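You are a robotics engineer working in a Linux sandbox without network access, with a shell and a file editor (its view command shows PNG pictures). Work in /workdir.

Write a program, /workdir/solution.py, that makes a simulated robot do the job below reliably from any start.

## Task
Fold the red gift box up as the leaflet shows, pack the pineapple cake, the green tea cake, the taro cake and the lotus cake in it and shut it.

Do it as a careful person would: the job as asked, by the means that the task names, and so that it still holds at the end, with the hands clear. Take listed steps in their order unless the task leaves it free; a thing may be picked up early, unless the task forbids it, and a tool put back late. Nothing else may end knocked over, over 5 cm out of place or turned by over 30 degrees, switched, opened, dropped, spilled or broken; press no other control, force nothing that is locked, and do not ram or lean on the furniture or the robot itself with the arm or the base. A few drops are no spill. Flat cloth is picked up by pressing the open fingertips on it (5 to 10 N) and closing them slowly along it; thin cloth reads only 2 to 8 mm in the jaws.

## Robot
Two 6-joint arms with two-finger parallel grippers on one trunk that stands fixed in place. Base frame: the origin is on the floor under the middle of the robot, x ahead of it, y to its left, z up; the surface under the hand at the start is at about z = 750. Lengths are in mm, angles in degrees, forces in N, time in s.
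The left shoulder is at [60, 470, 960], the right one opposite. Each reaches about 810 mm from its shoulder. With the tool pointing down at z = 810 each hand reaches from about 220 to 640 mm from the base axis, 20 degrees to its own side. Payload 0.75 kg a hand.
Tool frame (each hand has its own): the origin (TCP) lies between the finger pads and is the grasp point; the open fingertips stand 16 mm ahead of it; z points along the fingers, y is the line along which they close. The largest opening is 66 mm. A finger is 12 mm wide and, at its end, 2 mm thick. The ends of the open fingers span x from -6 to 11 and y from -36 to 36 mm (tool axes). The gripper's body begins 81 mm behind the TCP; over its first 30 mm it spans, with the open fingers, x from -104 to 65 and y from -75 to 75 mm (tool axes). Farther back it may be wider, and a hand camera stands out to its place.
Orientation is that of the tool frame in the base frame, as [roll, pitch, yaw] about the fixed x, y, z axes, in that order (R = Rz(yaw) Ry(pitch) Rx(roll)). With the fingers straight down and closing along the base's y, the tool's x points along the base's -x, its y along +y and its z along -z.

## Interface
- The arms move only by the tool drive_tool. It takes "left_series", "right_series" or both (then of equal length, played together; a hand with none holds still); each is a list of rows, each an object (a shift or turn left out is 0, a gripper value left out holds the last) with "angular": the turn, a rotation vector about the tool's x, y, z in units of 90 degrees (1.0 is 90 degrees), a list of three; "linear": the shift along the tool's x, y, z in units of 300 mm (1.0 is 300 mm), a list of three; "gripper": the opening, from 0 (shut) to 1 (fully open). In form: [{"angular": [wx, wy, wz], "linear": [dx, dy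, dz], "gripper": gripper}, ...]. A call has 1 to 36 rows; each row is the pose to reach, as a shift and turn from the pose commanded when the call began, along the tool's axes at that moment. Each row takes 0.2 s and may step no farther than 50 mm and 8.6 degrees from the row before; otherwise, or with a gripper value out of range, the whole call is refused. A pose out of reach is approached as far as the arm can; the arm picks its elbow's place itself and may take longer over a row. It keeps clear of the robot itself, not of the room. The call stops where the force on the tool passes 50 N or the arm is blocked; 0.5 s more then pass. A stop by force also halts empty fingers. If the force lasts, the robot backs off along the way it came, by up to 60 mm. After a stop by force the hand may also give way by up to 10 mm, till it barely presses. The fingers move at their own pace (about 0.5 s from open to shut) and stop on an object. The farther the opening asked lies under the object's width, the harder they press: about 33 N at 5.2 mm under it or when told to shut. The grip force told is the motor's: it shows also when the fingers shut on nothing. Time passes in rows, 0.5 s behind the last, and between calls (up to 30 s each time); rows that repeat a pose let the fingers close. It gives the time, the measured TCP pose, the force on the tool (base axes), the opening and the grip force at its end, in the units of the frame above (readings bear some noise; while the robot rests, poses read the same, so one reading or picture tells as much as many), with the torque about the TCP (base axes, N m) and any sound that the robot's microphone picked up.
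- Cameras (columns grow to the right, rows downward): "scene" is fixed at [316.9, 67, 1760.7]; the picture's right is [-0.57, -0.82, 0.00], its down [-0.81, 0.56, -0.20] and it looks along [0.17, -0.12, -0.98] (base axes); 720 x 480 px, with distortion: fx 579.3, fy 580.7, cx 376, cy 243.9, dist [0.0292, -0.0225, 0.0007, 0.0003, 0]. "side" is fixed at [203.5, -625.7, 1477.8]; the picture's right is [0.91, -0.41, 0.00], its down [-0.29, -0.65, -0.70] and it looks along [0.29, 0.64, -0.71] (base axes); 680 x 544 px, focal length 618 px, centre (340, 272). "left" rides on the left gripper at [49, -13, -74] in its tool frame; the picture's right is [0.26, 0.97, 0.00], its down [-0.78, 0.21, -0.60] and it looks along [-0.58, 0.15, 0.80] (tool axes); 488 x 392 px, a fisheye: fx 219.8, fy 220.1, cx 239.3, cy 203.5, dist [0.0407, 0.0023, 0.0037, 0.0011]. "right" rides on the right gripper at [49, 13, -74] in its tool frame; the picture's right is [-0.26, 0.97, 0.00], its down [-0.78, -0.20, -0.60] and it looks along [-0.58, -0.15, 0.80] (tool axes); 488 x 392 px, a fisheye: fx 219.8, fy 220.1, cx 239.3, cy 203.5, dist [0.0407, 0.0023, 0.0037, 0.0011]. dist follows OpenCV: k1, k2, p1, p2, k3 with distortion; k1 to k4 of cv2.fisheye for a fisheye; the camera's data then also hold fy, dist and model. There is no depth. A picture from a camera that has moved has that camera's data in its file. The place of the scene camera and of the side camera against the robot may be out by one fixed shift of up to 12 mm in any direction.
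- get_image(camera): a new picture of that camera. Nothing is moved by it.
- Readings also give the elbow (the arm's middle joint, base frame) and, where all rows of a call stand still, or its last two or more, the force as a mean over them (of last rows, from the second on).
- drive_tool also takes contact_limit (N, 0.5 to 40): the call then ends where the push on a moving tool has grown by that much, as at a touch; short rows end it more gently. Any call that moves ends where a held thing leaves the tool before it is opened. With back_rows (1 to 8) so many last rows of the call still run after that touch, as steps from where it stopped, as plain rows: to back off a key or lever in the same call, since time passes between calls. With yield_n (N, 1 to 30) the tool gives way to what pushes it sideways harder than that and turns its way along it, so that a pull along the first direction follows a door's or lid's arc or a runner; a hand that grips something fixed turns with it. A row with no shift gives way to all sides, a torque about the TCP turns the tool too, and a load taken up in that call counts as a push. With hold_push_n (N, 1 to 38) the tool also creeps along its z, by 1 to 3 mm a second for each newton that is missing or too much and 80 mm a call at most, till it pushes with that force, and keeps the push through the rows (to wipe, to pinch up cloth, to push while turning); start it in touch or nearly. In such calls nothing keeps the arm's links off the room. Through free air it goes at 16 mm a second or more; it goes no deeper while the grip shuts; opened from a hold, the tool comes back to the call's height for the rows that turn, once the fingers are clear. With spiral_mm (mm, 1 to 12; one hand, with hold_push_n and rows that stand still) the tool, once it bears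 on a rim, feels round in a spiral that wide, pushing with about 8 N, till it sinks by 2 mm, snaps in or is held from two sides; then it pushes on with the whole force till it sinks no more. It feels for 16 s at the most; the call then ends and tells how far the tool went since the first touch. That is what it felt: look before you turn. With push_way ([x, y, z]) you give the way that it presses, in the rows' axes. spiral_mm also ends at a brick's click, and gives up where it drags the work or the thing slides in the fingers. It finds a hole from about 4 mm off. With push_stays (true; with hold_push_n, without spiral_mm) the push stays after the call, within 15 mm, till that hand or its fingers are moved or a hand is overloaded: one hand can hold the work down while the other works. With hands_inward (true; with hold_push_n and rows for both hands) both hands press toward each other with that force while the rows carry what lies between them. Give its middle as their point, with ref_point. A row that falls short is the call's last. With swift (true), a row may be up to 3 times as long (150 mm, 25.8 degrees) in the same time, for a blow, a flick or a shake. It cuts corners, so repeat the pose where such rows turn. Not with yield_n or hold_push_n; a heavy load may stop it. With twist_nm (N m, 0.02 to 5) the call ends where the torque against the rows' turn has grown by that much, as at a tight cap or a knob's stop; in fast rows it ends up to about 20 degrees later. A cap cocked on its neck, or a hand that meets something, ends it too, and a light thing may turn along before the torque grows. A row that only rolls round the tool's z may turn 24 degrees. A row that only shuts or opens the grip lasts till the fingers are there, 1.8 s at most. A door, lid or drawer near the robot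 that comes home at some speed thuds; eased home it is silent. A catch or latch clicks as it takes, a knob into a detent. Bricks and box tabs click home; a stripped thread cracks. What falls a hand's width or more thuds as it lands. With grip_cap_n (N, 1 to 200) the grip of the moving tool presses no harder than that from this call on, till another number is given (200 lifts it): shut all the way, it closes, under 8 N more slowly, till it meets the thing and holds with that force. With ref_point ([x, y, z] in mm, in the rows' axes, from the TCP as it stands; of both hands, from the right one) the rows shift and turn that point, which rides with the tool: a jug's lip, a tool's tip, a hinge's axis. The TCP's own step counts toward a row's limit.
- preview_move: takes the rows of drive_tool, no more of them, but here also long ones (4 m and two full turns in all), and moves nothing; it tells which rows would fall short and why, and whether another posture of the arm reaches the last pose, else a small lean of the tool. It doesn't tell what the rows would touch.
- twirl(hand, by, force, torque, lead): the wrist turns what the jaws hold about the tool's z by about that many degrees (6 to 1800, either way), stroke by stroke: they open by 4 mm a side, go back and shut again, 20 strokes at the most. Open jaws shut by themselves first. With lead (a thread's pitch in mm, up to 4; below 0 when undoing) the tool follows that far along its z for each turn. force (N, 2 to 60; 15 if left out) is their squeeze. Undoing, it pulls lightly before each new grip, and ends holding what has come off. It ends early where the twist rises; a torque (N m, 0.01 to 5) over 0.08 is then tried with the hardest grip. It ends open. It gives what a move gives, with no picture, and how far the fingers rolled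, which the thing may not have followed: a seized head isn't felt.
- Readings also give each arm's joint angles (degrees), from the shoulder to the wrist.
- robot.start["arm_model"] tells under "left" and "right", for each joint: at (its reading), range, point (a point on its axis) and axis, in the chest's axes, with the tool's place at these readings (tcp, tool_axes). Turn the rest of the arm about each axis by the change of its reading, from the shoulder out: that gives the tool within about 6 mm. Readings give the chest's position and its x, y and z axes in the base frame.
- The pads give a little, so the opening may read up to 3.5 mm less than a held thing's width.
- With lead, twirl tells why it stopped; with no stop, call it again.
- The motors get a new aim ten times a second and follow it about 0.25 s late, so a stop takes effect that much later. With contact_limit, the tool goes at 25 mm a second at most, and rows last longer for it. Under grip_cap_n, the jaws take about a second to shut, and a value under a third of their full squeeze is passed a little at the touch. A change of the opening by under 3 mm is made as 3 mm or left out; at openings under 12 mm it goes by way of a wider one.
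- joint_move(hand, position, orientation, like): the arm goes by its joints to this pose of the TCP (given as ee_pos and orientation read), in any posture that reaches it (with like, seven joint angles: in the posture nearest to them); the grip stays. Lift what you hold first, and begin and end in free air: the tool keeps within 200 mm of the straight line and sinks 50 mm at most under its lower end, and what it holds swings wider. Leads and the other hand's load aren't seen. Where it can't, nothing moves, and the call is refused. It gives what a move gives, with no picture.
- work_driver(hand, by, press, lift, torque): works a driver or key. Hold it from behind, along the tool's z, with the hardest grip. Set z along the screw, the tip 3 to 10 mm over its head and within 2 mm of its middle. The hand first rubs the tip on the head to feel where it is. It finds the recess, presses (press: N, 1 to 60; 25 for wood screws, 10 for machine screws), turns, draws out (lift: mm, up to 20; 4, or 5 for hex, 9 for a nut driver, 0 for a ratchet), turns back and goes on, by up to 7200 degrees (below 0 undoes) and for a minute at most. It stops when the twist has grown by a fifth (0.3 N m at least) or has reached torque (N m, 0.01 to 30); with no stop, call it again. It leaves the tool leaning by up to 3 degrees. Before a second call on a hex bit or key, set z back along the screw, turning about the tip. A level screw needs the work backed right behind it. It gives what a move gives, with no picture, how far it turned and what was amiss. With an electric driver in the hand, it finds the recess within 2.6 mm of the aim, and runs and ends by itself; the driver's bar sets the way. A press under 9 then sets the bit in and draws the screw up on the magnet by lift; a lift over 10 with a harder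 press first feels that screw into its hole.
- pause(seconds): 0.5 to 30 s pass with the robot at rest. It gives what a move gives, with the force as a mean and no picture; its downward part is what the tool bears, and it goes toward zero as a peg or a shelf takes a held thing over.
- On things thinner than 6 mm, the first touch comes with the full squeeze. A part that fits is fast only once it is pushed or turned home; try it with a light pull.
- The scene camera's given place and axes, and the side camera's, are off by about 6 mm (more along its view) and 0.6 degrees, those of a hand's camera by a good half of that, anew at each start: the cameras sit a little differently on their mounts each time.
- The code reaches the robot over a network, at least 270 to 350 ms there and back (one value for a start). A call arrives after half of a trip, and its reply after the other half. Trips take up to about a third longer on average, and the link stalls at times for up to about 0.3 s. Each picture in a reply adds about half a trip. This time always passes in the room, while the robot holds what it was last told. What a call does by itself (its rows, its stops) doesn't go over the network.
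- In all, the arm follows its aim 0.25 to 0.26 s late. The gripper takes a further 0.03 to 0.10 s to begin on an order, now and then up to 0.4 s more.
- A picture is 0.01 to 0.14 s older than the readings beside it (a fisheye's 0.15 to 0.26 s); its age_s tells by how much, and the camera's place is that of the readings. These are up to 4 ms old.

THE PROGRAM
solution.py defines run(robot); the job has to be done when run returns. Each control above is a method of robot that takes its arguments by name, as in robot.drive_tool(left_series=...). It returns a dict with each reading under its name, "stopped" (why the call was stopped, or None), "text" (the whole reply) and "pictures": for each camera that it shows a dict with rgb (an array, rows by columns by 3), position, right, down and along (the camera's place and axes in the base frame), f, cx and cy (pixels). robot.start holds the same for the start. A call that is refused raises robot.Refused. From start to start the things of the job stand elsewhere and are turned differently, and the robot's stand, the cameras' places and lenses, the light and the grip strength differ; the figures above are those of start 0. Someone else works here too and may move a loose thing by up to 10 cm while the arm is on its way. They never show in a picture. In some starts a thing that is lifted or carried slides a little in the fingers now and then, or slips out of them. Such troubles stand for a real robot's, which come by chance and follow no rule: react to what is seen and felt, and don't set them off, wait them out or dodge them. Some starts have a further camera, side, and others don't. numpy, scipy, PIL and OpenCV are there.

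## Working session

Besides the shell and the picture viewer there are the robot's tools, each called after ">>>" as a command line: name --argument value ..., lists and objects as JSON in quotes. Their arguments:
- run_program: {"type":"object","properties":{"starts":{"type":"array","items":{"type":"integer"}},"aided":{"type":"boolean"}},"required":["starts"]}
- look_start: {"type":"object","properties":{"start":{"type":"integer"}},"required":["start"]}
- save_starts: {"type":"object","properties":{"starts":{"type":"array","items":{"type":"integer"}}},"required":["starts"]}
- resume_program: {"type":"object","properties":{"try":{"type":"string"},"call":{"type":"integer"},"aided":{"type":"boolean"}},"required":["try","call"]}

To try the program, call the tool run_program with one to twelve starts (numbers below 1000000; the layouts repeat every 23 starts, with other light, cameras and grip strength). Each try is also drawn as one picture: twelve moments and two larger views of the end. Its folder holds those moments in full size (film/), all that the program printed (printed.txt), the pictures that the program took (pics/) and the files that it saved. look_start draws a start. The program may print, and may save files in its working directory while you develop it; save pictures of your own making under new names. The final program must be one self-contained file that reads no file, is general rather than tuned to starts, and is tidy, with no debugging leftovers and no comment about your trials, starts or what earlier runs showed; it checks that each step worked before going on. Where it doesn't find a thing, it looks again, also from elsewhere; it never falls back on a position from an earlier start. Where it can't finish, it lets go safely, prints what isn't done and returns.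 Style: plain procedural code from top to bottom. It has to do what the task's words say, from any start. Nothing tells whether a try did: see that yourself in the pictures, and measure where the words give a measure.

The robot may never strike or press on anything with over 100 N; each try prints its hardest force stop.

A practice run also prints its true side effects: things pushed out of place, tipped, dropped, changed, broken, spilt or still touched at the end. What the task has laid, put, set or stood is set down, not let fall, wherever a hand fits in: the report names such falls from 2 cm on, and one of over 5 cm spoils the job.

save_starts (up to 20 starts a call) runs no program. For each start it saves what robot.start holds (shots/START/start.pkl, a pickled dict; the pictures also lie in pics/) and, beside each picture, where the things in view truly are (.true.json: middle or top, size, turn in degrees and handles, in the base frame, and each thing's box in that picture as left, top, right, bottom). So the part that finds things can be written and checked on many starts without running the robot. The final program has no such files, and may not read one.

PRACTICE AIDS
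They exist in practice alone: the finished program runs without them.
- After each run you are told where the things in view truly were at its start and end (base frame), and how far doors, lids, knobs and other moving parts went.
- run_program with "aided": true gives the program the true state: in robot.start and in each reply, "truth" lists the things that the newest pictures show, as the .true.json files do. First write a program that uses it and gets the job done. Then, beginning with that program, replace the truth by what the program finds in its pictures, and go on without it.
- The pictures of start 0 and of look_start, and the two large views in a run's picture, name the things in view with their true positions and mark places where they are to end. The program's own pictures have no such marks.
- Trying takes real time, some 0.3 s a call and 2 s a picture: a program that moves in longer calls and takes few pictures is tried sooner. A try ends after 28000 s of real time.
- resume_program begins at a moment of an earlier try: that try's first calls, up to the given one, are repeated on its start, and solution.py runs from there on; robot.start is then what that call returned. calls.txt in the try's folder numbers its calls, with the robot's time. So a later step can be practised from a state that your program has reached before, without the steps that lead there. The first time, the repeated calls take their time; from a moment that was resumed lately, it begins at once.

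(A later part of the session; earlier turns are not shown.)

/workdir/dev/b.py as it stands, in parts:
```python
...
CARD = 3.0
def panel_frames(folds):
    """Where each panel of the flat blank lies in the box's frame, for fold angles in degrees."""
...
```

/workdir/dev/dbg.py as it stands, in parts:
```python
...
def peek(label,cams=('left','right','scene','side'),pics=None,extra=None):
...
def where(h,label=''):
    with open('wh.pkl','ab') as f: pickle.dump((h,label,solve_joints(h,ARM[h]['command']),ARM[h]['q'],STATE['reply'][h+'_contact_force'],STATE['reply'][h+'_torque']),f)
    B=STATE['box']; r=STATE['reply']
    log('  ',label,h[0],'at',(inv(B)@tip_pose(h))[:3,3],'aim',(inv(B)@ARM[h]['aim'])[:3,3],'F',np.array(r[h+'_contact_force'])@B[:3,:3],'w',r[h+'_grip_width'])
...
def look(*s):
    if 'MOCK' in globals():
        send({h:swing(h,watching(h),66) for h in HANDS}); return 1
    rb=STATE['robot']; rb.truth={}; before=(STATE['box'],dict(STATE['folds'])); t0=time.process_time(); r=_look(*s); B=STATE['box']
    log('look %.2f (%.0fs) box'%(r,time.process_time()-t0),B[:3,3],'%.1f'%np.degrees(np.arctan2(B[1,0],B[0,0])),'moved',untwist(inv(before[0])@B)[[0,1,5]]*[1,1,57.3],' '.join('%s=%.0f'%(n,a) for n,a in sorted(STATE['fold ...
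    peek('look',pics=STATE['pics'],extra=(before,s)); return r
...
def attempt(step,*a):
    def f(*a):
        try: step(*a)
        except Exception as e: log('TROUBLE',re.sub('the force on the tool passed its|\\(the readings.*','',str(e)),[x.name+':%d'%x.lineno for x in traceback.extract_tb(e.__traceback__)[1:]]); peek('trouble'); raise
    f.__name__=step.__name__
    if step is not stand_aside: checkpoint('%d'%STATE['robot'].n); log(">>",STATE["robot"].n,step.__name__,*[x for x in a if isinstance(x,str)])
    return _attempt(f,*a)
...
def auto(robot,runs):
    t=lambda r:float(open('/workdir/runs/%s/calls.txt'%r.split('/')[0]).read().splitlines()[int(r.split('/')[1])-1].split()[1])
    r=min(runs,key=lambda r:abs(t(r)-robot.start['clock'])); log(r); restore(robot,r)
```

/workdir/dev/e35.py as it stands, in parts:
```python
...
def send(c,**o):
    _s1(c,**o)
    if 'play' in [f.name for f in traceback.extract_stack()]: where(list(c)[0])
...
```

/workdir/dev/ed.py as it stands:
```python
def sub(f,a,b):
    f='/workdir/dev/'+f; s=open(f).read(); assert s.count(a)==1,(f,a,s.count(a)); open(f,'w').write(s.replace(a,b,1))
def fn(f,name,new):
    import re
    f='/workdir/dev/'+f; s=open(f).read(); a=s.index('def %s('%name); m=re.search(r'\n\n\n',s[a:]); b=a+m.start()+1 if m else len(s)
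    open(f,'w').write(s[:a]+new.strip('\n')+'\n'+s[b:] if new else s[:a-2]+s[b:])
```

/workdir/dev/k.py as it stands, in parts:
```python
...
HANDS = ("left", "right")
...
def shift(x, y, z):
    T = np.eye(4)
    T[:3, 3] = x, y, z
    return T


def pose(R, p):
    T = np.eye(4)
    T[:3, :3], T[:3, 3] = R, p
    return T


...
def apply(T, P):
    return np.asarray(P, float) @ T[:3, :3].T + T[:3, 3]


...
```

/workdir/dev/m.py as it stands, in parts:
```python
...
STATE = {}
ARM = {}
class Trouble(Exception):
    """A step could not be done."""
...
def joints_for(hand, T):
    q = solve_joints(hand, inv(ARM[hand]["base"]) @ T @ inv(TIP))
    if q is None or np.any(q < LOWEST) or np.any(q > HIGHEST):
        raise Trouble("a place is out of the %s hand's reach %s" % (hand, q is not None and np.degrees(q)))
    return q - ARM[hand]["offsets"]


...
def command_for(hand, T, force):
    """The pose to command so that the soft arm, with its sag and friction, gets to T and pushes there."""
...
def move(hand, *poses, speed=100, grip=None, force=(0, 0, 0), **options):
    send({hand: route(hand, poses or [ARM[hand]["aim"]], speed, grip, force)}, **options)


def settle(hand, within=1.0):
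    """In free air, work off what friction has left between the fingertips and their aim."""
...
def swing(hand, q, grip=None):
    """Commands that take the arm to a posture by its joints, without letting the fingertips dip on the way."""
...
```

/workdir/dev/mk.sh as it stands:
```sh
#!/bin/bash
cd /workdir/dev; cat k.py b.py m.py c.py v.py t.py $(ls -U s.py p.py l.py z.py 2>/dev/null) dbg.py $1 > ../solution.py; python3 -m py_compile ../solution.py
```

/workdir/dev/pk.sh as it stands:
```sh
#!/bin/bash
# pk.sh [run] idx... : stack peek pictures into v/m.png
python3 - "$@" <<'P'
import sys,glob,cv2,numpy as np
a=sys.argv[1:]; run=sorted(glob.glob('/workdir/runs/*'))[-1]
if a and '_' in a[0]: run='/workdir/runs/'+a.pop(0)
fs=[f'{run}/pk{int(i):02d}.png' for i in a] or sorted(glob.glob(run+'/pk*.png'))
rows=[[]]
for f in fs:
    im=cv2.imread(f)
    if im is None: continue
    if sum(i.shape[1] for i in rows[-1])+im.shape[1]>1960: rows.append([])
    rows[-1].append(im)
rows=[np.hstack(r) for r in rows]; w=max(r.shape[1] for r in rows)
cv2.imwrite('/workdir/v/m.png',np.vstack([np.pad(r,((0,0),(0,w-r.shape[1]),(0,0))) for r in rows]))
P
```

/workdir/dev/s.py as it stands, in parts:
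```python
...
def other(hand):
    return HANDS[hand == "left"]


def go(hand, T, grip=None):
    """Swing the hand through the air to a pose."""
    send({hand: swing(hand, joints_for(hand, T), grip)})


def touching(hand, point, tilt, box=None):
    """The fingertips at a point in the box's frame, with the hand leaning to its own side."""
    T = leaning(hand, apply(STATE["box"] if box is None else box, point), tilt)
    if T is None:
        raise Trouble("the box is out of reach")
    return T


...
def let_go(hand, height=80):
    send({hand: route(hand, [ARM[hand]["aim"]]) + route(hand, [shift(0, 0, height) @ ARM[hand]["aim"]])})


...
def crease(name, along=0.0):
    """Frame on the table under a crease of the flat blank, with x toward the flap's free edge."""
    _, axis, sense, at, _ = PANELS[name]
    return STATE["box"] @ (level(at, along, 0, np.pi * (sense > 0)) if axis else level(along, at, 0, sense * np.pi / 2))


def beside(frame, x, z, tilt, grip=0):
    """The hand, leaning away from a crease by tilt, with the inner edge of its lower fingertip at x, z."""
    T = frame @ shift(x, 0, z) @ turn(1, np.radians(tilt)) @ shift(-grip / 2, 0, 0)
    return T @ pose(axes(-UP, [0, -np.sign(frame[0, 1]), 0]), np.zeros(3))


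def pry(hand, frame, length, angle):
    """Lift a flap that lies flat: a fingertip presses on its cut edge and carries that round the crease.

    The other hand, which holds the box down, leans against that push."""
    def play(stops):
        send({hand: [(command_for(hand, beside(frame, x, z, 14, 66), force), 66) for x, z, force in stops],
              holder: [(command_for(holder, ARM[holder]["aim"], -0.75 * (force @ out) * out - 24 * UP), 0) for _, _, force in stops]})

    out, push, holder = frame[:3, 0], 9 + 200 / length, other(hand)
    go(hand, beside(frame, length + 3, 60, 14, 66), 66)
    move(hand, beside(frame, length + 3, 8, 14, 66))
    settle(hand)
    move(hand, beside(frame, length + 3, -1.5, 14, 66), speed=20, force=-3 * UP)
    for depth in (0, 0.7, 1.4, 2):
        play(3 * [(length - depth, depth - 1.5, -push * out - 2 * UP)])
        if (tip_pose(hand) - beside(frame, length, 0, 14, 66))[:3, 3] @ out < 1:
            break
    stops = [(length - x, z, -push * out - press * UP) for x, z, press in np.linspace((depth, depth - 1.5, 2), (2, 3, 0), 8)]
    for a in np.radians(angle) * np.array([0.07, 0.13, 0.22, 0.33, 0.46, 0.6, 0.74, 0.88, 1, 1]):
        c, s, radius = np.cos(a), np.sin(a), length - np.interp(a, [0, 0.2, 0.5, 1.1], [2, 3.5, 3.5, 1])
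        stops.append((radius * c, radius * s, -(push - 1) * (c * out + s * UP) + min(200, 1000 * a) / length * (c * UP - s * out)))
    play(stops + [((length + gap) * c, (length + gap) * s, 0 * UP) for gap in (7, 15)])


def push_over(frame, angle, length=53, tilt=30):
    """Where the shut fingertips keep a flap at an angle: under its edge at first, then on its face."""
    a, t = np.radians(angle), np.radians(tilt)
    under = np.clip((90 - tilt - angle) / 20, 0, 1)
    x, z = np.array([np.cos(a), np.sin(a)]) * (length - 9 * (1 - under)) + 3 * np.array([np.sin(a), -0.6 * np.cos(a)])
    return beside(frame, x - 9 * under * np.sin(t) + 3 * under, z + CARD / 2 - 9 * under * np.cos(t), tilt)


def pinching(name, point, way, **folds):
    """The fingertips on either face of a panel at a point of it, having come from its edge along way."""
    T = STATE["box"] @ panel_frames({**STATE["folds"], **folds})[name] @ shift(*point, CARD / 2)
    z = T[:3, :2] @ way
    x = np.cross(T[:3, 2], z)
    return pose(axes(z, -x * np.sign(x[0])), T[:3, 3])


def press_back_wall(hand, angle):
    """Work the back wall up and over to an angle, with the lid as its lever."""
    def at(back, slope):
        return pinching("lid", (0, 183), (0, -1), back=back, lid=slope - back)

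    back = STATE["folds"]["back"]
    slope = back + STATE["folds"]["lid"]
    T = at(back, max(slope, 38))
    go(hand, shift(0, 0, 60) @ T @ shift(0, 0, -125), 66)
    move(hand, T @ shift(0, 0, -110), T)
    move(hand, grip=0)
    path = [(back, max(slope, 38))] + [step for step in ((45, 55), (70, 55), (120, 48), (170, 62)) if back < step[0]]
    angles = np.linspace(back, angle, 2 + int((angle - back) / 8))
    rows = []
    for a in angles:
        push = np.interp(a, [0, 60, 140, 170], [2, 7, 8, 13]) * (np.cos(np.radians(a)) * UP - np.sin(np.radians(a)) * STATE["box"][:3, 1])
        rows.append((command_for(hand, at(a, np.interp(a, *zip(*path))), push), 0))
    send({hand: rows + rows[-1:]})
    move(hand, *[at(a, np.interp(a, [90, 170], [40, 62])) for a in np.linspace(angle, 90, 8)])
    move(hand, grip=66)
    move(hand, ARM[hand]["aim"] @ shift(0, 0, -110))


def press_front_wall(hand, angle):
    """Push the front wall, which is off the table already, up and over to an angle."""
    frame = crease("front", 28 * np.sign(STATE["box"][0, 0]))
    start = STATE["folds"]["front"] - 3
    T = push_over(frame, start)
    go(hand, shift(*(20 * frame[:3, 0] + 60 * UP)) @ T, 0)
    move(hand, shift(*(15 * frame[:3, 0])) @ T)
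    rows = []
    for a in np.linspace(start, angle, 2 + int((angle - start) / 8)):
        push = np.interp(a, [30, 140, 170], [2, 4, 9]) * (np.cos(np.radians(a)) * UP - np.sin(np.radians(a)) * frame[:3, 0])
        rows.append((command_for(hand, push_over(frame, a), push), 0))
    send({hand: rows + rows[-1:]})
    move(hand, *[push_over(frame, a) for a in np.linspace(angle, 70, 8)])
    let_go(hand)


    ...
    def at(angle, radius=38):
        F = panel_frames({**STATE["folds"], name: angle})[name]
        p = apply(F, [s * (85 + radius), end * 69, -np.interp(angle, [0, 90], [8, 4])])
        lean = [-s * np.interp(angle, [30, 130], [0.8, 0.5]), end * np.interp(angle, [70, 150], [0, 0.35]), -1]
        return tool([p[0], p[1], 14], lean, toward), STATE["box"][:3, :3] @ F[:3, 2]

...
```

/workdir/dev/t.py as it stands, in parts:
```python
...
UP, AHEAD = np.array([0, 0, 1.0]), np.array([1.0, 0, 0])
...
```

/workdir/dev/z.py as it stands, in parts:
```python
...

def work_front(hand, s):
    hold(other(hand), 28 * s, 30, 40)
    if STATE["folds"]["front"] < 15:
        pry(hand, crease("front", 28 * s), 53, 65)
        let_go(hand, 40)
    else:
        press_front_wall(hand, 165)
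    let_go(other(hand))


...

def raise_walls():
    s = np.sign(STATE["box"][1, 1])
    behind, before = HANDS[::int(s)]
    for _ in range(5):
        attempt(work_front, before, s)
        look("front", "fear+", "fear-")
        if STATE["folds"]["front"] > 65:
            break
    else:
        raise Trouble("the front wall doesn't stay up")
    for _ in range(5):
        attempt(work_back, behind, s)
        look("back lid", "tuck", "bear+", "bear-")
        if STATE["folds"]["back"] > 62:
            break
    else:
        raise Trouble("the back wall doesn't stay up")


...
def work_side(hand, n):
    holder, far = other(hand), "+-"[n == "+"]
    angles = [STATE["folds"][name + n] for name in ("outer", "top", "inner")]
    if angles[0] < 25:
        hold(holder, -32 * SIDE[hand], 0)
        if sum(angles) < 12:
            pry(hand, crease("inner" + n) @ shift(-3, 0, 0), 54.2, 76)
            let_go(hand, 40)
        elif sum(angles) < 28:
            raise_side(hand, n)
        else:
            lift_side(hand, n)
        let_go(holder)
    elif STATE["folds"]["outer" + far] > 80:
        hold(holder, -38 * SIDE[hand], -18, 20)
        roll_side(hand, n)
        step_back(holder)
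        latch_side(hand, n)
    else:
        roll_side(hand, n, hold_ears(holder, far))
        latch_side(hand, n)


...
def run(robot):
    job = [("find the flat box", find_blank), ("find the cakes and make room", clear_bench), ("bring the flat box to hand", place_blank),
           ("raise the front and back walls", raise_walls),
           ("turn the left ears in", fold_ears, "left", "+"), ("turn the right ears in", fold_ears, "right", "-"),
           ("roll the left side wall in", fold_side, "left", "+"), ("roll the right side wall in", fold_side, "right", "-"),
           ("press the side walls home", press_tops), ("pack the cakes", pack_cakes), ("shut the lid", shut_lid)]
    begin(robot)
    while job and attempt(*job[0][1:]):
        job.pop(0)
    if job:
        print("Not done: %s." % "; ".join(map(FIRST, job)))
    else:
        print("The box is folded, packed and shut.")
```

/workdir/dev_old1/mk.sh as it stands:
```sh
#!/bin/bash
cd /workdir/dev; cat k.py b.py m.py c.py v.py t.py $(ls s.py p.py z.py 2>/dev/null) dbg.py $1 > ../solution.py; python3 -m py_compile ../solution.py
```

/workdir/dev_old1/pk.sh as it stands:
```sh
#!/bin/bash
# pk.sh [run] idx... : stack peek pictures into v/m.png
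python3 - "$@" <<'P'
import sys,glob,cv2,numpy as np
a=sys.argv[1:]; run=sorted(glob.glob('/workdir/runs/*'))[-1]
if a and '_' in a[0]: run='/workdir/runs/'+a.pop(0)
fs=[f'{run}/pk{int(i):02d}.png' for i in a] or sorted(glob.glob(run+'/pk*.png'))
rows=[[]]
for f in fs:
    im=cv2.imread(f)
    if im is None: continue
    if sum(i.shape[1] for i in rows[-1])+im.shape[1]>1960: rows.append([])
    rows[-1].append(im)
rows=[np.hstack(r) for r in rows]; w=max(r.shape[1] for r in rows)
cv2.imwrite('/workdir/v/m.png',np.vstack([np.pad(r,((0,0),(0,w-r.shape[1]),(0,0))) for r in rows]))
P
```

```bash
cd /workdir/dev && cat ed.py && grep -h -A1 "work_back" ../runs/116_*/log.txt | grep -v "^--" | cut -c1-140 | head -30; grep -h "^look" ../runs/116_start1003/log.txt | cut -c1-200 | sed -n 1,14p
```

```text
def sub(f,a,b):
    f='/workdir/dev/'+f; s=open(f).read(); assert s.count(a)==1,(f,a,s.count(a)); open(f,'w').write(s.replace(a,b,1))
def fn(f,name,new):
    import re
    f='/workdir/dev/'+f; s=open(f).read(); a=s.index('def %s('%name); m=re.search(r'\n\n\n',s[a:]); b=a+m.start()+1 if m else len(s)
    open(f,'w').write(s[:a]+new.strip('\n')+'\n'+s[b:] if new else s[:a-2]+s[b:])
>> 337 work_back right
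look 0.87 (1s) box [395.7  31.4 746.1] -179.7 moved [ 0.6 -1.7  0.3] fear+=-33 fear-=-33 front=82 lid=25
>> 353 work_back right
look 0.86 (1s) box [396.3  31.2 746.1] -179.7 moved [-0.6  0.2  0.1] back=79 bear+=-36 bear-=-36 fear+=-33 fear-=-33 front=82 lid=-47 tuck=-
>> 147 work_back left
look 0.82 (1s) box [371.  -33.7 742.3] 2.6 moved [-0.1 -1.7 -0.6] fear+=-32 fear-=-31 front=83 lid=25
>> 164 work_back left
look 0.83 (1s) box [374.3 -41.1 742.3] 4.4 moved [ 3.  -7.5  1.8] back=78 bear+=-32 bear-=-32 fear+=-32 fear-=-31 front=82 lid=-44
>> 158 work_back left
look 0.84 (1s) box [389.5 -36.8 750.2] -1.2 moved [-0.2 -1.5 -0.9] bear+=-2 fear+=-23 fear-=-24 front=80 lid=26
>> 177 work_back left
look 0.84 (1s) box [392.8 -41.2 750.2] -0.7 moved [ 3.4 -4.3  0.5] back=79 bear+=-35 bear-=-34 fear+=-23 fear-=-23 front=81 lid=-42 tuck=-4
>> 198 work_back left
look 0.87 (1s) box [410.6 -40.9 753.1] 0.1 moved [-0.2 -0.7 -0. ] fear+=-35 fear-=-2 front=81 lid=25
>> 214 work_back left
look 0.87 (1s) box [410.7 -41.  753.1] 0.1 moved [ 0.2 -0.1  0. ] back=79 bear+=-35 bear-=-35 fear+=-35 fear-=-2 front=81 lid=-47 tuck=-4
look 0.84 (0s) box [383.6 -53.2 750.2] -49.5 moved [-0.3 -0.1 -0. ] 
look 0.83 (0s) box [392.7 -27.2 750.2] -1.6 moved [ 2.7  2.8 -1.6] 
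look 0.84 (0s) box [387.4 -32.7 750.2] -1.4 moved [-5.1 -5.7  0.2] 
look 0.84 (0s) box [384.8 -37.2 750.2] -1.4 moved [-2.5 -4.5  0.1] front=6
look 0.83 (0s) box [385.1 -38.4 750.2] -1.4 moved [ 0.4 -1.3 -0.1] front=30
look 0.82 (0s) box [389.7 -35.2 750.2] -0.4 moved [4.5 3.3 1. ] fear+=-24 fear-=-23 front=80
look 0.84 (1s) box [389.5 -36.8 750.2] -1.2 moved [-0.2 -1.5 -0.9] bear+=-2 fear+=-23 fear-=-24 front=80 lid=26
look 0.84 (1s) box [392.8 -41.2 750.2] -0.7 moved [ 3.4 -4.3  0.5] back=79 bear+=-35 bear-=-34 fear+=-23 fear-=-23 front=81 lid=-42 tuck=-4
look 0.83 (0s) box [406.6   0.  750.2] 90.4 moved [0.  0.4 0.4] back=77 bear+=-26 bear-=-31 fear+=-23 fear-=-23 front=79 lid=-43
look 0.83 (1s) box [407.9   1.2 750.2] 89.8 moved [ 1.2 -1.3 -0.6] back=78 bear+=93 bear-=-29 fear+=84 fear-=-23 front=76 lid=-44
look 0.84 (1s) box [407.2   1.9 750.2] 89.9 moved [0.7 0.7 0.1] back=70 bear+=91 bear-=93 fear+=80 fear-=85 front=71 lid=-44
look 0.84 (1s) box [404.9   2.  750.2] 89.6 moved [ 0.   2.3 -0.3] back=70 bear+=92 bear-=92 fear+=80 fear-=84 front=71 inner+=37 lid=-44
look 0.84 (0s) box [403.5   0.4 750.2] 89.3 moved [-1.6  1.3 -0.4] back=70 bear+=92 bear-=91 fear+=81 fear-=83 front=71 inner+=28 lid=-44 outer+=45 tuck=-2
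look 0.84 (0s) box [380.9   1.3 750.2] 93.5 moved [ 0.7 22.6  4.2] back=76 bear+=90 bear-=83 fear+=89 fear-=75 front=80 inner+=72 lid=-46 outer+=52 top+=35 tuck=-2
```

```bash
cd /workdir/dev && cp -r /workdir/dev /workdir/dev_bak_123 && python3 - <<'EOF'
from ed import *
fn('s.py','press_front_wall','''
def seesaw(hand, T):
    """Press the raised lid down, which tips the rest of the light blank up, and put the fingertips under it."""
    presser = other(hand)
    lids = [panel_frames({name: share * angle for name, angle in STATE["folds"].items()})["lid"] for share in np.linspace(1.3, 0.15, 6)]
    path = [touching(presser, apply(lid, [0, 180, CARD]), 15) for lid in lids]
    send({presser: swing(presser, joints_for(presser, shift(0, 0, 30) @ path[0]), 0), hand: swing(hand, joints_for(hand, T @ shift(0, 0, -70)), 0)})
    move(presser, *path, speed=40)
    move(hand, T)
    settle(hand, 2)
    move(presser, *path[::-1], speed=30)
    let_go(presser, 50)


def press_front_wall(hand, s):
    """Get the fingertips under the front wall, and push it up and right over."""
    frame, start = crease("front", 28 * s), STATE["folds"]["front"] - 3
    if start < 12:
        seesaw(hand, beside(frame, 43, 3, 45))
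    else:
        go(hand, shift(*(20 * frame[:3, 0] + 60 * UP)) @ push_over(frame, start), 0)
        move(hand, shift(*(15 * frame[:3, 0])) @ push_over(frame, start))
    hold(other(hand), 28 * s, 30, 35)
    rows = []
    for a in np.linspace(max(start, 15), 165, 20):
        push = np.interp(a, [30, 140, 170], [2, 4, 9]) * (np.cos(np.radians(a)) * UP - np.sin(np.radians(a)) * frame[:3, 0])
        rows.append((command_for(hand, push_over(frame, a), push), 0))
    send({hand: rows + rows[-1:]})
    move(hand, *[push_over(frame, a) for a in np.linspace(165, 70, 8)])
    let_go(hand)
    let_go(other(hand))
''')
sub('s.py','''        send({hand: [(command_for(hand, beside(frame, x, z, 14, 66), force), 66) for x, z, force in stops],''','''        send({hand: [(command_for(hand, beside(frame, x, z, 9, 66), force), 66) for x, z, force in stops],''')
s=open('s.py').read().replace(', 14, 66)',', 9, 66)'); open('s.py','w').write(s)
fn('z.py','work_front','')
fn('z.py','work_back','''
def pry_lid(hand):
    hold(other(hand), 0, -12, 15)
    pry(hand, crease("lid"), 151, 70)
    let_go(hand, 40)
    let_go(other(hand))
''')
sub('s.py','''def press_back_wall(hand, angle):
    """Work the back wall up and over to an angle, with the lid as its lever."""''','''def press_back_wall(hand, s):
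    """Work the back wall up and right over, with the lid as its lever."""''')
sub('s.py','''    T = at(back, max(slope, 38))
    go(hand, shift''','''    T = at(back, max(slope, 38))
    hold(other(hand), 40 * s, -14, 15)
    go(hand, shift''')
sub('s.py','''    angles = np.linspace(back, angle, 2 + int((angle - back) / 8))
    rows = []
    for a in angles:''','''    rows = []
    for a in np.linspace(back, 172, 23):''')
sub('s.py','np.linspace(angle, 90, 8)])','np.linspace(172, 90, 8)])')
sub('s.py','''    move(hand, ARM[hand]["aim"] @ shift(0, 0, -110))
''','''    move(hand, ARM[hand]["aim"] @ shift(0, 0, -110))
    let_go(other(hand))
''')
fn('z.py','raise_walls','''
def raise_wall(name):
    s = np.sign(STATE["box"][1, 1])
    behind, before = HANDS[::int(s)]
    for _ in range(7):
        folds = STATE["folds"]
        if folds[name] > 63:
            return
        if folds["back"] + folds["lid"] < 16:
            attempt(pry_lid, behind)
            look("back lid", "tuck")
        elif name == "front":
            attempt(press_front_wall, before, s)
            look("front", "fear+", "fear-", "lid")
        else:
            attempt(press_back_wall, behind, s)
            look("back lid", "tuck", "bear+", "bear-")
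    raise Trouble("the %s wall doesn't stay up" % name)
''')
sub('z.py','''           ("raise the front and back walls", raise_walls),
''','''           ("raise the front wall", raise_wall, "front"), ("raise the back wall", raise_wall, "back"),
''')
EOF
cat > e38.py <<'EOF'
_ss=seesaw
def seesaw(h,T):
    _ss(h,T); where(h); peek('seesaw',('left','right','scene'))
_hold=hold
def hold(h,*a):
    _hold(h,*a); where(other(h)); peek('hold',('left','right','scene'))
def main(robot):
    auto(robot,RUNS)
    attempt(raise_wall,'front')
    attempt(raise_wall,'back')
RUNS= ['116_start1004/97', '116_start1003/93', '116_start1002/100', '109_start17/157']
EOF
cat e24.py | head -40; grep -n "raise_walls\|work_front\|work_back" *.py | grep -v "^e[0-9]*\.py" ; ./mk.sh e38.py && echo built
```

```text
def main(robot):
    restore(robot,'081_start16/109'); STATE['robot']=robot; F=STATE['folds']; F.update(FLAT)
    _n=note
    def step(f,*a,**k):
        STATE['folds'].update(k); STATE['heard']=[]
        try: f(*a)
        except Trouble as e: print('TROUBLE',f.__name__,e,[x.name for x in traceback.extract_tb(e.__traceback__)][1:])
        look()
    step(work_front,'right',1); step(work_front,'right',1,front=25)
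    step(work_back,'left',1,front=80); step(work_back,'left',1,lid=27)
    step(face_box,back=79,lid=-45,**{e:-33 for e in('fear+','fear-','bear+','bear-')})
    for h,n in zip(HANDS,'+-'): step(work_ears,h,['fear'+n,'bear'+n])
    for h,n in zip(HANDS,'+-'):
        step(work_side,h,n); step(work_side,h,n,**{'inner'+n:14}); step(work_side,h,n,**{'inner'+n:36}); step(work_side,h,n,**{'inner'+n:66}); step(work_side,h,n,**{'inner'+n:42,'outer'+n:46})
        step(work_side,h,n,**{'inner'+n:65,'outer'+n:46,'top'+n:35})
    step(press_tops)
    step(bring,level(430,25,STATE['box'][2,3],np.pi/2))
    step(work_wing,'left','wing+'); step(work_wing,'right','wing-'); step(work_tuck); step(work_lid)
an7.py:19:        for k,(f,h,folds) in enumerate(((work_front,'right',{}),(work_front,'right',dict(front=28)),(work_back,'left',{}),(work_back,'left',dict(back=3,lid=28)),(turn_box,'right',dict(front=86)))):
built
```

>>> resume_program --try "116_start1004" --call 97 --aided true

```text
start 1004: the program ran to its end; ended at 779 s after 322 calls; force stops 0; side effects: none; picture: runs/124_start1004/film.png
truly, at the start (base frame, mm): red gift box middle [284.0, -51.0, 746.0], turned -125.0 degrees; pineapple cake middle [546.0, 19.0, 755.0], turned 162.0 degrees; red gift box inside top [287.0, -54.0, 747.0], turned -125.0 degrees; green tea cake middle [319.0, 355.0, 755.0], turned -17.0 degrees; taro cake middle [531.0, -360.0, 755.0], turned 35.0 degrees; lotus cake middle [359.0, -400.0, 755.0], turned 155.0 degrees; red gift box left outer wall middle [351.0, 42.0, 746.0], turned to -0.0 degrees (shut 90.0, open 0.0); red gift box left wall top middle [368.0, 67.0, 746.0], turned to 0.0 degrees (shut 90.0, open 0.0); red gift box left inner wall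 middle [385.0, 91.0, 746.0], turned to 0.0 degrees (shut 90.0, open 0.0); red gift box left back ear middle [411.0, -9.0, 746.0], turned to 0.0 degrees (shut 90.0, open 0.0); red gift box left front ear middle [282.0, 83.0, 746.0], turned to -0.0 degrees (shut 90.0, open 0.0); red gift box back wall middle [350.0, -98.0, 746.0], turned to -0.0 degrees (shut 90.0, open 0.0); red gift box front wall middle [219.0, -5.0, 746.0], turned to 0.0 degrees (shut 90.0, open 0.0); red gift box right lid wing middle [359.0, -223.0, 746.0], turned to 0.0 degrees (shut 90.0, open 0.0); red gift box left lid wing middle [471.0, -66.0, 746.0], turned to 0.0 degrees (shut 90.0, open 0.0); red gift box tuck flap middle [475.0, -187.0, 746.0], turned to -0.0 degrees (shut 90.0, open 0.0)
truly, at the end (base frame, mm): red gift box middle [360.0, 15.0, 746.0], turned -176.0 degrees; pineapple cake middle [461.0, 297.0, 755.0], turned -169.0 degrees; red gift box inside top [360.0, 11.0, 748.0], turned -176.0 degrees; green tea cake middle [319.0, 355.0, 755.0], turned -17.0 degrees; taro cake middle [531.0, -360.0, 755.0], turned 35.0 degrees; lotus cake middle [359.0, -400.0, 755.0], turned 155.0 degrees; red gift box tuck flap middle [378.0, -213.0, 788.0], turned to 0.2 degrees (shut 90.0, open 0.0); red gift box lid middle [372.0, -141.0, 766.0], turned to 11.8 degrees (shut 90.0, open 0.0); red gift box left lid wing middle [468.0, -135.0, 766.0], turned to 0.0 degrees (shut 90.0, open 0.0); red gift box right lid wing middle [276.0, -150.0, 766.0], turned to 0.0 degrees (shut 90.0, open 0.0); red gift box left front ear middle [462.0, 102.0, 746.0], turned to 0.0 degrees (shut 90.0, open 0.0); red gift box front wall middle [354.0, 95.0, 746.0], turned to 0.0 degrees (shut 90.0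, open 0.0)
truly, parts that move: red gift box left outer wall turns from 90 (shut) to 0 (open) degrees: -0 at the start, -0 to 1.2 on the way, 0.7 at the end; red gift box left wall top turns from 90 (shut) to 0 (open) degrees: 0 at the start, -0.1 to 0 on the way, -0.1 at the end; red gift box left inner wall turns from 90 (shut) to 0 (open) degrees: 0 at the start, 0 to 0.1 on the way, 0.1 at the end; red gift box left back ear turns from 90 (shut) to 0 (open) degrees: 0 at the start, 0 to 0 on the way, 0 at the end; red gift box left front ear turns from 90 (shut) to 0 (open) degrees: -0 at the start, -0 to -0 on the way, 0 at the end; red gift box back wall turns from 90 (shut) to 0 (open) degrees: -0 at the start, -0 to 24.4 on the way, 5.2 at the end; red gift box front wall turns from 90 (shut) to 0 (open) degrees: 0 at the start, 0 to 11.7 on the way, 0 at the end; red gift box right lid wing turns from 90 (shut) to 0 (open) degrees: 0 at the start, 0 to 0 on the way, 0 at the end
```

```bash
cd /workdir && cat runs/124_start1004/log.txt | cut -c1-220; cd dev; ./pk.sh 124_start1004 2 3
```

```text
116_start1004/97
>> 97 raise_wall front
>> 97 pry_lid right
    r at [ 35.7 160.  192.7] aim [ 35.2 159.4 192.3] F [-4.6 -2.3 -3. ] w 66.0
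#0 hold:  | box 360 21 746 -176 t0
look 0.86 (1s) box [361.   26.1 744.1] -175.5 moved [-0.2 -0.5  0.3] lid=2
#1 look: lid=2 | box 360 22 746 -176 t0
>> 120 pry_lid right
    r at [ 38.9 164.9 192.7] aim [ 37.7 164.1 192.3] F [-4.1 -2.  -3. ] w 66.0
#2 hold:  | box 360 22 746 -176 t0
look 0.87 (1s) box [361.   26.2 744.1] -175.4 moved [-0.1 -0.1  0. ] back=5 lid=12
#3 look: back=5 lid=12 | box 360 22 746 -176 t0
>> 142 press_front_wall left
    l at [-26.7 -97.6   2.9] aim [-28. -97.   3.] F [ 3.  -2.8  3.2] w 0.0
#4 seesaw:  | box 360 20 755 -176 t8
    l at [-26.8 -98.5   1. ] aim [-28. -97.   3.] F [ 3.4 -4.   0.8] w 0.0
#5 hold: back=8 front=10 | box 360 21 750 -176 t4
look 0.87 (1s) box [360.9  24.6 744.1] -175.4 moved [0.2 1.7 0.1] back=8 lid=12
#6 look: front=0 | box 360 20 746 -176 t0
>> 165 press_front_wall left
    l at [-26.6 -97.9   2.7] aim [-28. -97.   3.] F [ 2.4 -2.3  1.3] w 0.0
#7 seesaw:  | box 360 19 755 -176 t8
    l at [-26.9 -98.6   1.2] aim [-28. -97.   3.] F [ 3.2 -2.3 -0.2] w 0.0
#8 hold: front=10 | box 360 19 750 -176 t4
look 0.87 (1s) box [361.3  23.5 744.1] -175.3 moved [-0.3  1.1  0. ] back=7 lid=12
#9 look: front=0 | box 360 19 746 -176 t0
>> 188 press_front_wall left
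    l at [-27.1 -97.    3. ] aim [-28. -97.   3.] F [ 3.5 -2.8  3. ] w 0.0
#10 seesaw:  | box 360 18 756 -176 t9
    l at [-27.1 -98.    1.1] aim [-28. -97.   3.] F [ 2.7 -3.5  0.5] w 0.0
#11 hold: front=12 | box 360 18 750 -176 t4
look 0.87 (1s) box [361.6  22.5 744.1] -175.4 moved [-0.2  1.  -0. ] back=8 lid=12
#12 look: front=0 | box 360 18 746 -176 t0
>> 211 press_front_wall left
    l at [-26.4 -97.3   2.5] aim [-28. -97.   3.] F [ 2.6 -2.9  2.1] w 0.0
#13 seesaw:  | box 360 17 756 -176 t8
    l at [-27.  -98.1   1.2] aim [-28. -97.   3.] F [ 3.2 -3.  -0.2] w 0.0
#14 hold: front=10 | box 360 17 750 -176 t5
look 0.87 (1s) box [361.8  21.1 744.1] -175.3 moved [-0.1  1.3  0. ] back=7 lid=12
#15 look: front=0 | box 360 17 746 -176 t0
>> 234 press_front_wall left
    l at [-26.6 -97.7   3.2] aim [-28. -97.   3.] F [ 4.1 -3.1  3. ] w 0.0
#16 seesaw:  | box 360 15 755 -176 t8
    l at [-26.2 -98.9   1. ] aim [-28. -97.   3.] F [ 3.9 -3.4  0.8] w 0.0
#17 hold: front=10 | box 360 16 750 -176 t4
look 0.87 (1s) box [361.8  19.8 744.1] -175.4 moved [ 0.2  1.3 -0. ] back=7 lid=12
#18 look: front=0 | box 360 15 746 -176 t0
TROUBLE the front wall doesn't stay up ['raise_wall:1650']
#19 trouble:  | box 360 15 746 -176 t0
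>> 268 raise_wall back
>> 268 press_back_wall right
    r at [-29.5 420.4 304.8] aim [-30.5 421.2 308.5] F [-0.2 -0.5 -0.8] w 66.0
#20 hold:  | box 360 15 746 -176 t0
look 0.87 (1s) box [361.9  19.6 744.1] -175.3 moved [-0.1  0.2  0. ] back=5 lid=11
#21 look: back=5 | box 360 15 746 -176 t0
>> 288 press_back_wall right
    r at [ 38.7 163.4 192.6] aim [ 38.1 163.3 192.3] F [-4.  -1.2 -2.3] w 66.0
#22 hold:  | box 360 15 746 -176 t0
look 0.87 (1s) box [361.7  19.6 744.1] -175.3 moved [ 0.2 -0.   0. ] back=6 lid=11
#23 look:  | box 360 15 746 -176 t0
>> 308 press_back_wall right
    r at [ 37.6 164.7 192.1] aim [ 37.8 163.5 192.3] F [-4.7 -1.6 -1.6] w 66.0
#24 hold:  | box 360 15 746 -176 t0
look 0.87 (1s) box [361.7  19.7 744.1] -175.3 moved [ 0.  -0.1  0. ] back=6 lid=11
#25 look:  | box 360 15 746 -176 t0
>> 328 press_back_wall right
    r at [ 38.3 164.1 192.3] aim [ 38.1 163.5 192.3] F [-3.9 -1.9 -2.5] w 66.0
#26 hold:  | box 360 15 746 -176 t0
look 0.87 (1s) box [361.7  19.5 744.1] -175.3 moved [-0.1  0.1  0. ] back=6 lid=11
#27 look:  | box 360 15 746 -176 t0
>> 348 press_back_wall right
    r at [ 38.5 163.3 192.2] aim [ 38.2 163.3 192.3] F [-3.7 -1.1 -2.5] w 66.0
#28 hold:  | box 360 15 746 -176 t0
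look 0.87 (1s) box [361.8  19.6 744.1] -175.3 moved [-0.  -0.1 -0. ] back=6 lid=11
#29 look:  | box 360 15 746 -176 t0
>> 368 press_back_wall right
    r at [ 37.9 163.6 192.1] aim [ 38.1 163.5 192.3] F [-3.7 -1.1 -2.8] w 66.0
#30 hold:  | box 360 15 746 -176 t0
look 0.87 (1s) box [361.7  19.6 744.1] -175.3 moved [ 0. -0.  0.] back=6 lid=11
#31 look:  | box 360 15 746 -176 t0
>> 388 press_back_wall right
    r at [ 38.1 163.6 192.3] aim [ 38.2 163.5 192.3] F [-4.2 -1.8 -2.8] w 65.6
#32 hold:  | box 360 15 746 -176 t0
look 0.87 (1s) box [361.7  19.7 744.1] -175.3 moved [ 0.1 -0.1  0. ] back=6 lid=11
#33 look:  | box 360 15 746 -176 t0
TROUBLE the back wall doesn't stay up ['raise_wall:1650']
#34 trouble:  | box 360 15 746 -176 t0
CHECKPOINT end call 419
```

View /workdir/v/m.png

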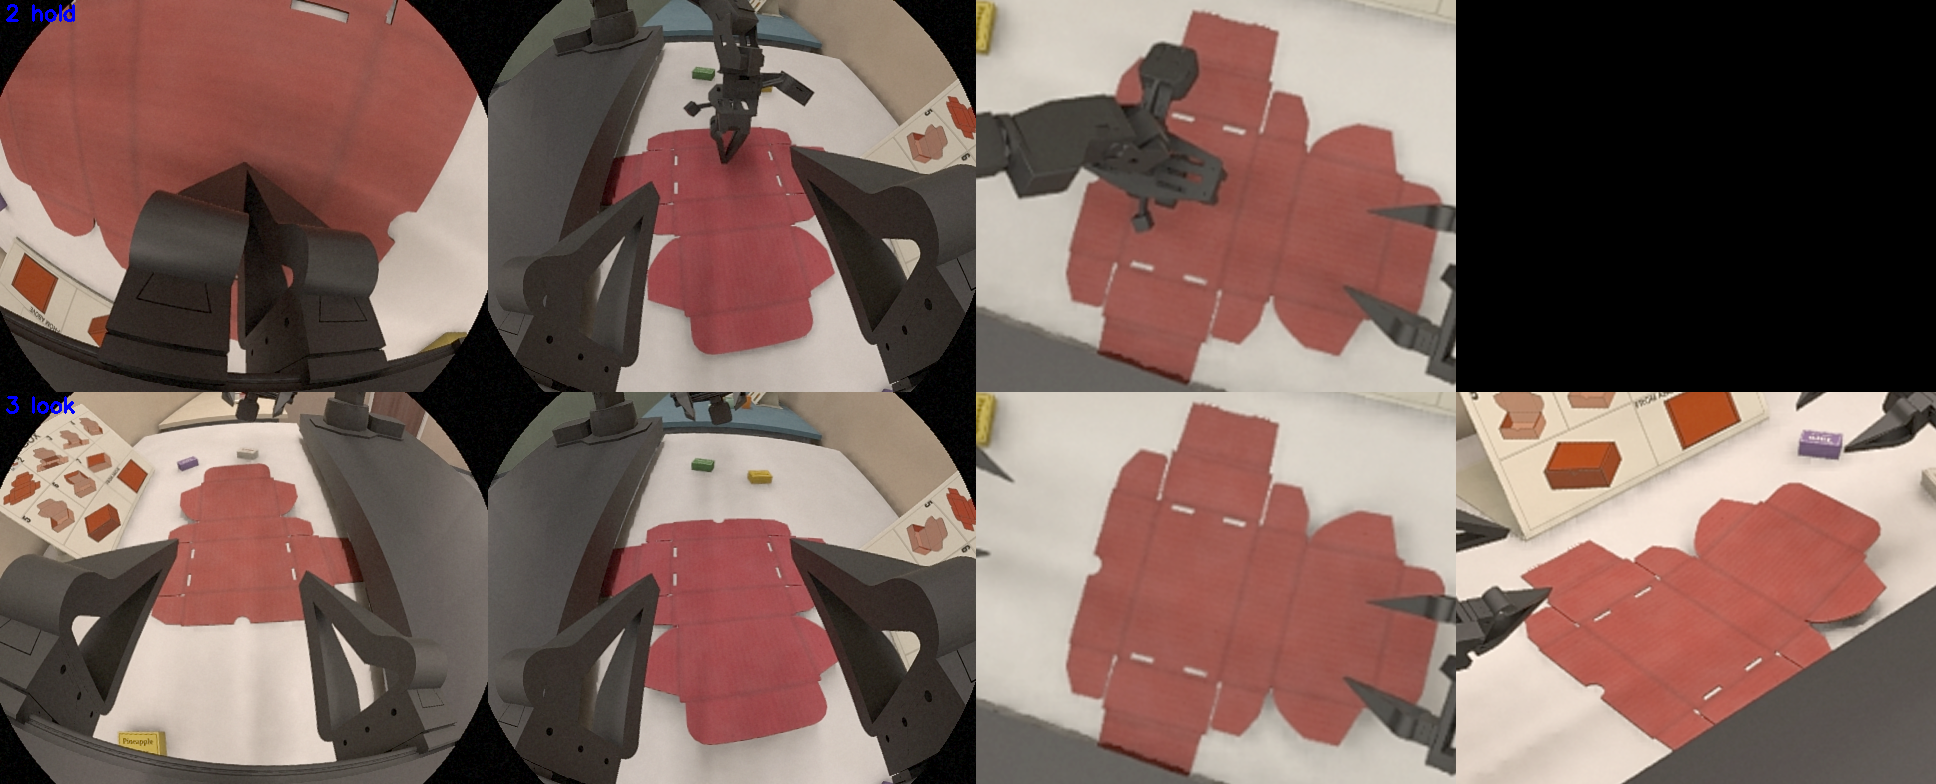

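```bash
cd /workdir/dev && python3 - <<'EOF'
from ed import *
fn('s.py','push_over','''
def push_over(frame, length, angle):
    """Where the shut fingertips keep a flap at an angle: under its edge at first, then on its face."""
    tilt = np.interp(angle, [30, 80], [45, 30])
    a, t = np.radians(angle), np.radians(tilt)
    under = np.clip((100 - tilt - angle) / 30, 0, 1)
    x, z = np.array([np.cos(a), np.sin(a)]) * (length - 10 * (1 - under)) + 3 * np.array([np.sin(a), -0.6 * np.cos(a)])
    return beside(frame, x - 14 * under * np.sin(t) + 3 * under, max(2.5, z + CARD / 2 - 14 * under * np.cos(t)), tilt)


def get_under(hand, frame, length, angle):
    T = shift(*(22 * frame[:3, 0])) @ push_over(frame, length, angle - 3)
    go(hand, shift(0, 0, 60) @ T, 0)
    move(hand, T)
    settle(hand, 2)


def scoop(hand, frame, length, start, end):
    """With the fingertips under a flap's edge, push it up and over to an angle, and ease it back."""
    out, rows = frame[:3, 0], []
    for a in np.linspace(start, end, 22):
        push = np.interp(a, [30, 140, 170], [160, 220, 480]) / length * (np.cos(np.radians(a)) * UP - np.sin(np.radians(a)) * out)
        rows.append((command_for(hand, push_over(frame, length, a), push - np.interp(a, [30, 70], [200, 0]) / length * out), 0))
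    send({hand: 2 * rows[:1] + rows + rows[-1:]})
    move(hand, *[push_over(frame, length, a) for a in np.linspace(end, 0.4 * end, 8)])
    move(hand, ARM[hand]["aim"] @ shift(0, 0, -60))
''')
fn('s.py','press_front_wall','''
def raise_lid(hand):
    """Crease the lid so that it stays off the table."""
    hold(other(hand), 0, 75)
    if STATE["folds"]["lid"] < 4:
        pry(hand, crease("lid"), 151, 70)
    else:
        get_under(hand, crease("lid"), 151, STATE["folds"]["lid"])
        scoop(hand, crease("lid"), 151, STATE["folds"]["lid"], 75)
    let_go(other(hand))


def press_front_wall(hand, s):
    frame, start = crease("front", 28 * s), STATE["folds"]["front"]
    if start < 15:
        seesaw(hand, beside(frame, 44, 3, 45))
    else:
        get_under(hand, frame, 53, start)
    hold(other(hand), 28 * s, 16, 40)
    scoop(hand, frame, 53, max(start, 15), 165)
    let_go(other(hand))
''')
fn('z.py','pry_lid','')
sub('z.py','''        if folds["back"] + folds["lid"] < 16:
            attempt(pry_lid, behind)''','''        if folds["back"] + folds["lid"] < 19 and folds["back"] < 15:
            attempt(raise_lid, behind)''')
sub('s.py','''for gap in (7, 15)])
''','''for gap in (7, 15)])
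    let_go(hand, 40)
''')
sub('z.py','''54.2, 76)
            let_go(hand, 40)
''','''54.2, 76)
''')
sub('s.py','''    hold(other(hand), 40 * s, -14, 15)
    go(hand, shift(0, 0, 60) @ T @ shift(0, 0, -125), 66)
    move(hand, T @ shift(0, 0, -110), T)
''','''    outside, inside = (pose(T[:3, :3], pinching("lid", (0, v), (0, -1))[:3, 3]) for v in (285, 245))
    hold(other(hand), 40 * s, -14, 15)
    go(hand, shift(0, 0, 60) @ outside, 66)
    move(hand, outside, inside, T)
''')
EOF
sed -i 's/^_hold=hold/_hold=hold\nSTATE_=0/' e38.py
cat > e38.py <<'EOF'
_sc=scoop
def scoop(h,*a):
    STATE['talk']=4; _sc(h,*a); STATE['talk']=0
def main(robot):
    auto(robot,RUNS)
    attempt(raise_wall,'front') and attempt(raise_wall,'back')
RUNS= ['116_start1004/97', '116_start1003/93', '116_start1002/100', '109_start17/157']
EOF
./mk.sh e38.py && echo built
```

```text
built
```

>>> resume_program --try "116_start1004" --call 97 --aided true

```text
start 1004: the program ran to its end; ended at 307 s after 60 calls; force stops 0; side effects: none; picture: runs/125_start1004/film.png
truly, at the start (base frame, mm): red gift box middle [284.0, -51.0, 746.0], turned -125.0 degrees; pineapple cake middle [546.0, 19.0, 755.0], turned 162.0 degrees; red gift box inside top [287.0, -54.0, 747.0], turned -125.0 degrees; green tea cake middle [319.0, 355.0, 755.0], turned -17.0 degrees; taro cake middle [531.0, -360.0, 755.0], turned 35.0 degrees; lotus cake middle [359.0, -400.0, 755.0], turned 155.0 degrees; red gift box left outer wall middle [351.0, 42.0, 746.0], turned to -0.0 degrees (shut 90.0, open 0.0); red gift box left wall top middle [368.0, 67.0, 746.0], turned to 0.0 degrees (shut 90.0, open 0.0); red gift box left inner wall middle [385.0, 91.0, 746.0], turned to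 0.0 degrees (shut 90.0, open 0.0); red gift box left back ear middle [411.0, -9.0, 746.0], turned to 0.0 degrees (shut 90.0, open 0.0); red gift box left front ear middle [282.0, 83.0, 746.0], turned to -0.0 degrees (shut 90.0, open 0.0); red gift box back wall middle [350.0, -98.0, 746.0], turned to -0.0 degrees (shut 90.0, open 0.0); red gift box front wall middle [219.0, -5.0, 746.0], turned to 0.0 degrees (shut 90.0, open 0.0); red gift box right lid wing middle [359.0, -223.0, 746.0], turned to 0.0 degrees (shut 90.0, open 0.0); red gift box left lid wing middle [471.0, -66.0, 746.0], turned to 0.0 degrees (shut 90.0, open 0.0); red gift box tuck flap middle [475.0, -187.0, 746.0], turned to -0.0 degrees (shut 90.0, open 0.0)
truly, at the end (base frame, mm): red gift box middle [361.0, 17.0, 746.0], turned -177.0 degrees; pineapple cake middle [461.0, 297.0, 755.0], turned -169.0 degrees; red gift box inside top [361.0, 13.0, 748.0], turned -177.0 degrees; green tea cake middle [319.0, 355.0, 755.0], turned -17.0 degrees; taro cake middle [531.0, -360.0, 755.0], turned 35.0 degrees; lotus cake middle [359.0, -400.0, 755.0], turned 155.0 degrees; red gift box tuck flap middle [370.0, -148.0, 877.0], turned to -1.4 degrees (shut 90.0, open 0.0); red gift box lid middle [367.0, -89.0, 831.0], turned to -38.9 degrees (shut 90.0, open 0.0); red gift box right lid wing middle [271.0, -95.0, 832.0], turned to 1.3 degrees (shut 90.0, open 0.0); red gift box left lid wing middle [463.0, -84.0, 832.0], turned to 1.3 degrees (shut 90.0, open 0.0); red gift box front wall middle [358.0, 75.0, 772.0], turned to 82.4 degrees (shut 90.0, open 0.0); red gift box back wall middle [364.0, -42.0, 772.0], turned to 77.6 degrees (shut 90.0, open 0.0); red gift box right back ear middle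 [260.0, -59.0, 768.0], turned to -28.6 degrees (shut 90.0, open 0.0); red gift box right front ear middle [252.0, 81.0, 769.0], turned to -31.8 degrees (shut 90.0, open 0.0); red gift box left front ear middle [462.0, 93.0, 769.0], turned to -31.8 degrees (shut 90.0, open 0.0); red gift box left back ear middle [470.0, -47.0, 768.0], turned to -28.3 degrees (shut 90.0, open 0.0)
truly, parts that move: red gift box left outer wall turns from 90 (shut) to 0 (open) degrees: -0 at the start, -0 to 0.8 on the way, 0.2 at the end; red gift box left wall top turns from 90 (shut) to 0 (open) degrees: 0 at the start, -0.1 to 0 on the way, -0.1 at the end; red gift box left inner wall turns from 90 (shut) to 0 (open) degrees: 0 at the start, 0 to 0.1 on the way, 0.1 at the end; red gift box left back ear turns from 90 (shut) to 0 (open) degrees: 0 at the start, -50 to 0.1 on the way, -28.3 at the end; red gift box left front ear turns from 90 (shut) to 0 (open) degrees: -0 at the start, -66.9 to -0 on the way, -31.8 at the end; red gift box back wall turns from 90 (shut) to 0 (open) degrees: -0 at the start, -1 to 153.6 on the way, 77.6 at the end; red gift box front wall turns from 90 (shut) to 0 (open) degrees: 0 at the start, 0 to 157.8 on the way, 82.4 at the end; red gift box right lid wing turns from 90 (shut) to 0 (open) degrees: 0 at the start, 0 to 1.3 on the way, 1.3 at the end
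```

```bash
cd /workdir && cat runs/125_start1004/log.txt | cut -c1-160 | head -70
```

```text
116_start1004/97
>> 97 raise_wall front
>> 97 raise_lid right
look 0.87 (1s) box [360.8  25.7 744.1] -175.3 moved [ 0.1 -0.2  0.6] lid=25
#0 look: lid=26 | box 359 21 746 -176 t0
>> 115 press_front_wall left
    l at [-27.1 -96.3   9.3] aim [-28.  -13.2  14.4] F [-4.6 -1.3 -9.1] w 0.0
    l at [-26.4 -83.1  30.5] aim [-28.  -13.2  14.4] F [-1.7 -2.7 -7.8] w 0.0
    l at [-26.1 -65.4  42.5] aim [-28.  -13.2  14.4] F [ 4.3 -6.9  2.4] w 0.0
    l at [-27.  -45.3  42.8] aim [-28.  -13.2  14.4] F [ 4.8 -8.7  2.7] w 0.0
    l at [-27.1 -26.   32.1] aim [-28.  -13.2  14.4] F [ 3.7 -7.2  5.7] w 0.0
    l at [-31.6 -15.   23.1] aim [-28.  -13.2  14.4] F [  8.2 -16.8  23. ] w 0.0
    l at [-31.5 -12.3  18.5] aim [-28.  -13.2  14.4] F [ 1.3 -4.6 12.2] w 0.0
    l at [-28.6 -68.4  42.5] aim [-28.  -74.2  40.1] F [-4.3  4.  -2.6] w 0.0
    l at [-27.9 -74.   40.5] aim [-28.  -74.2  40.1] F [-4.3  3.3 -1.8] w 0.0
    l at [ -27.8 -106.9   88.5] aim [ -28.  -108.    89.7] F [-4.9  4.  -3. ] w 0.0
    l at [ -27.6 -107.9   89.3] aim [ -28.  -108.    89.7] F [-4.2  3.8 -3.3] w 0.0
look 0.85 (0s) box [363.3  21.  744.1] -175.8 moved [-2.1  4.9 -0.5] fear+=-33 fear-=-33 front=84 lid=20
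#1 look: fear+=-32 fear-=-32 front=82 lid=20 | box 362 16 746 -176 t0
>> 140 raise_wall back
>> 140 press_back_wall right
look 0.86 (1s) box [362.4  22.1 744.1] -176.4 moved [ 0.8 -1.1 -0.6] back=78 bear+=-29 bear-=-29 fear+=-33 fear-=-33 front=84 lid=-38 tuck=-3
#2 look: back=78 bear+=-29 bear-=-28 lid=-39 | box 361 17 746 -177 t0
CHECKPOINT end call 157
```

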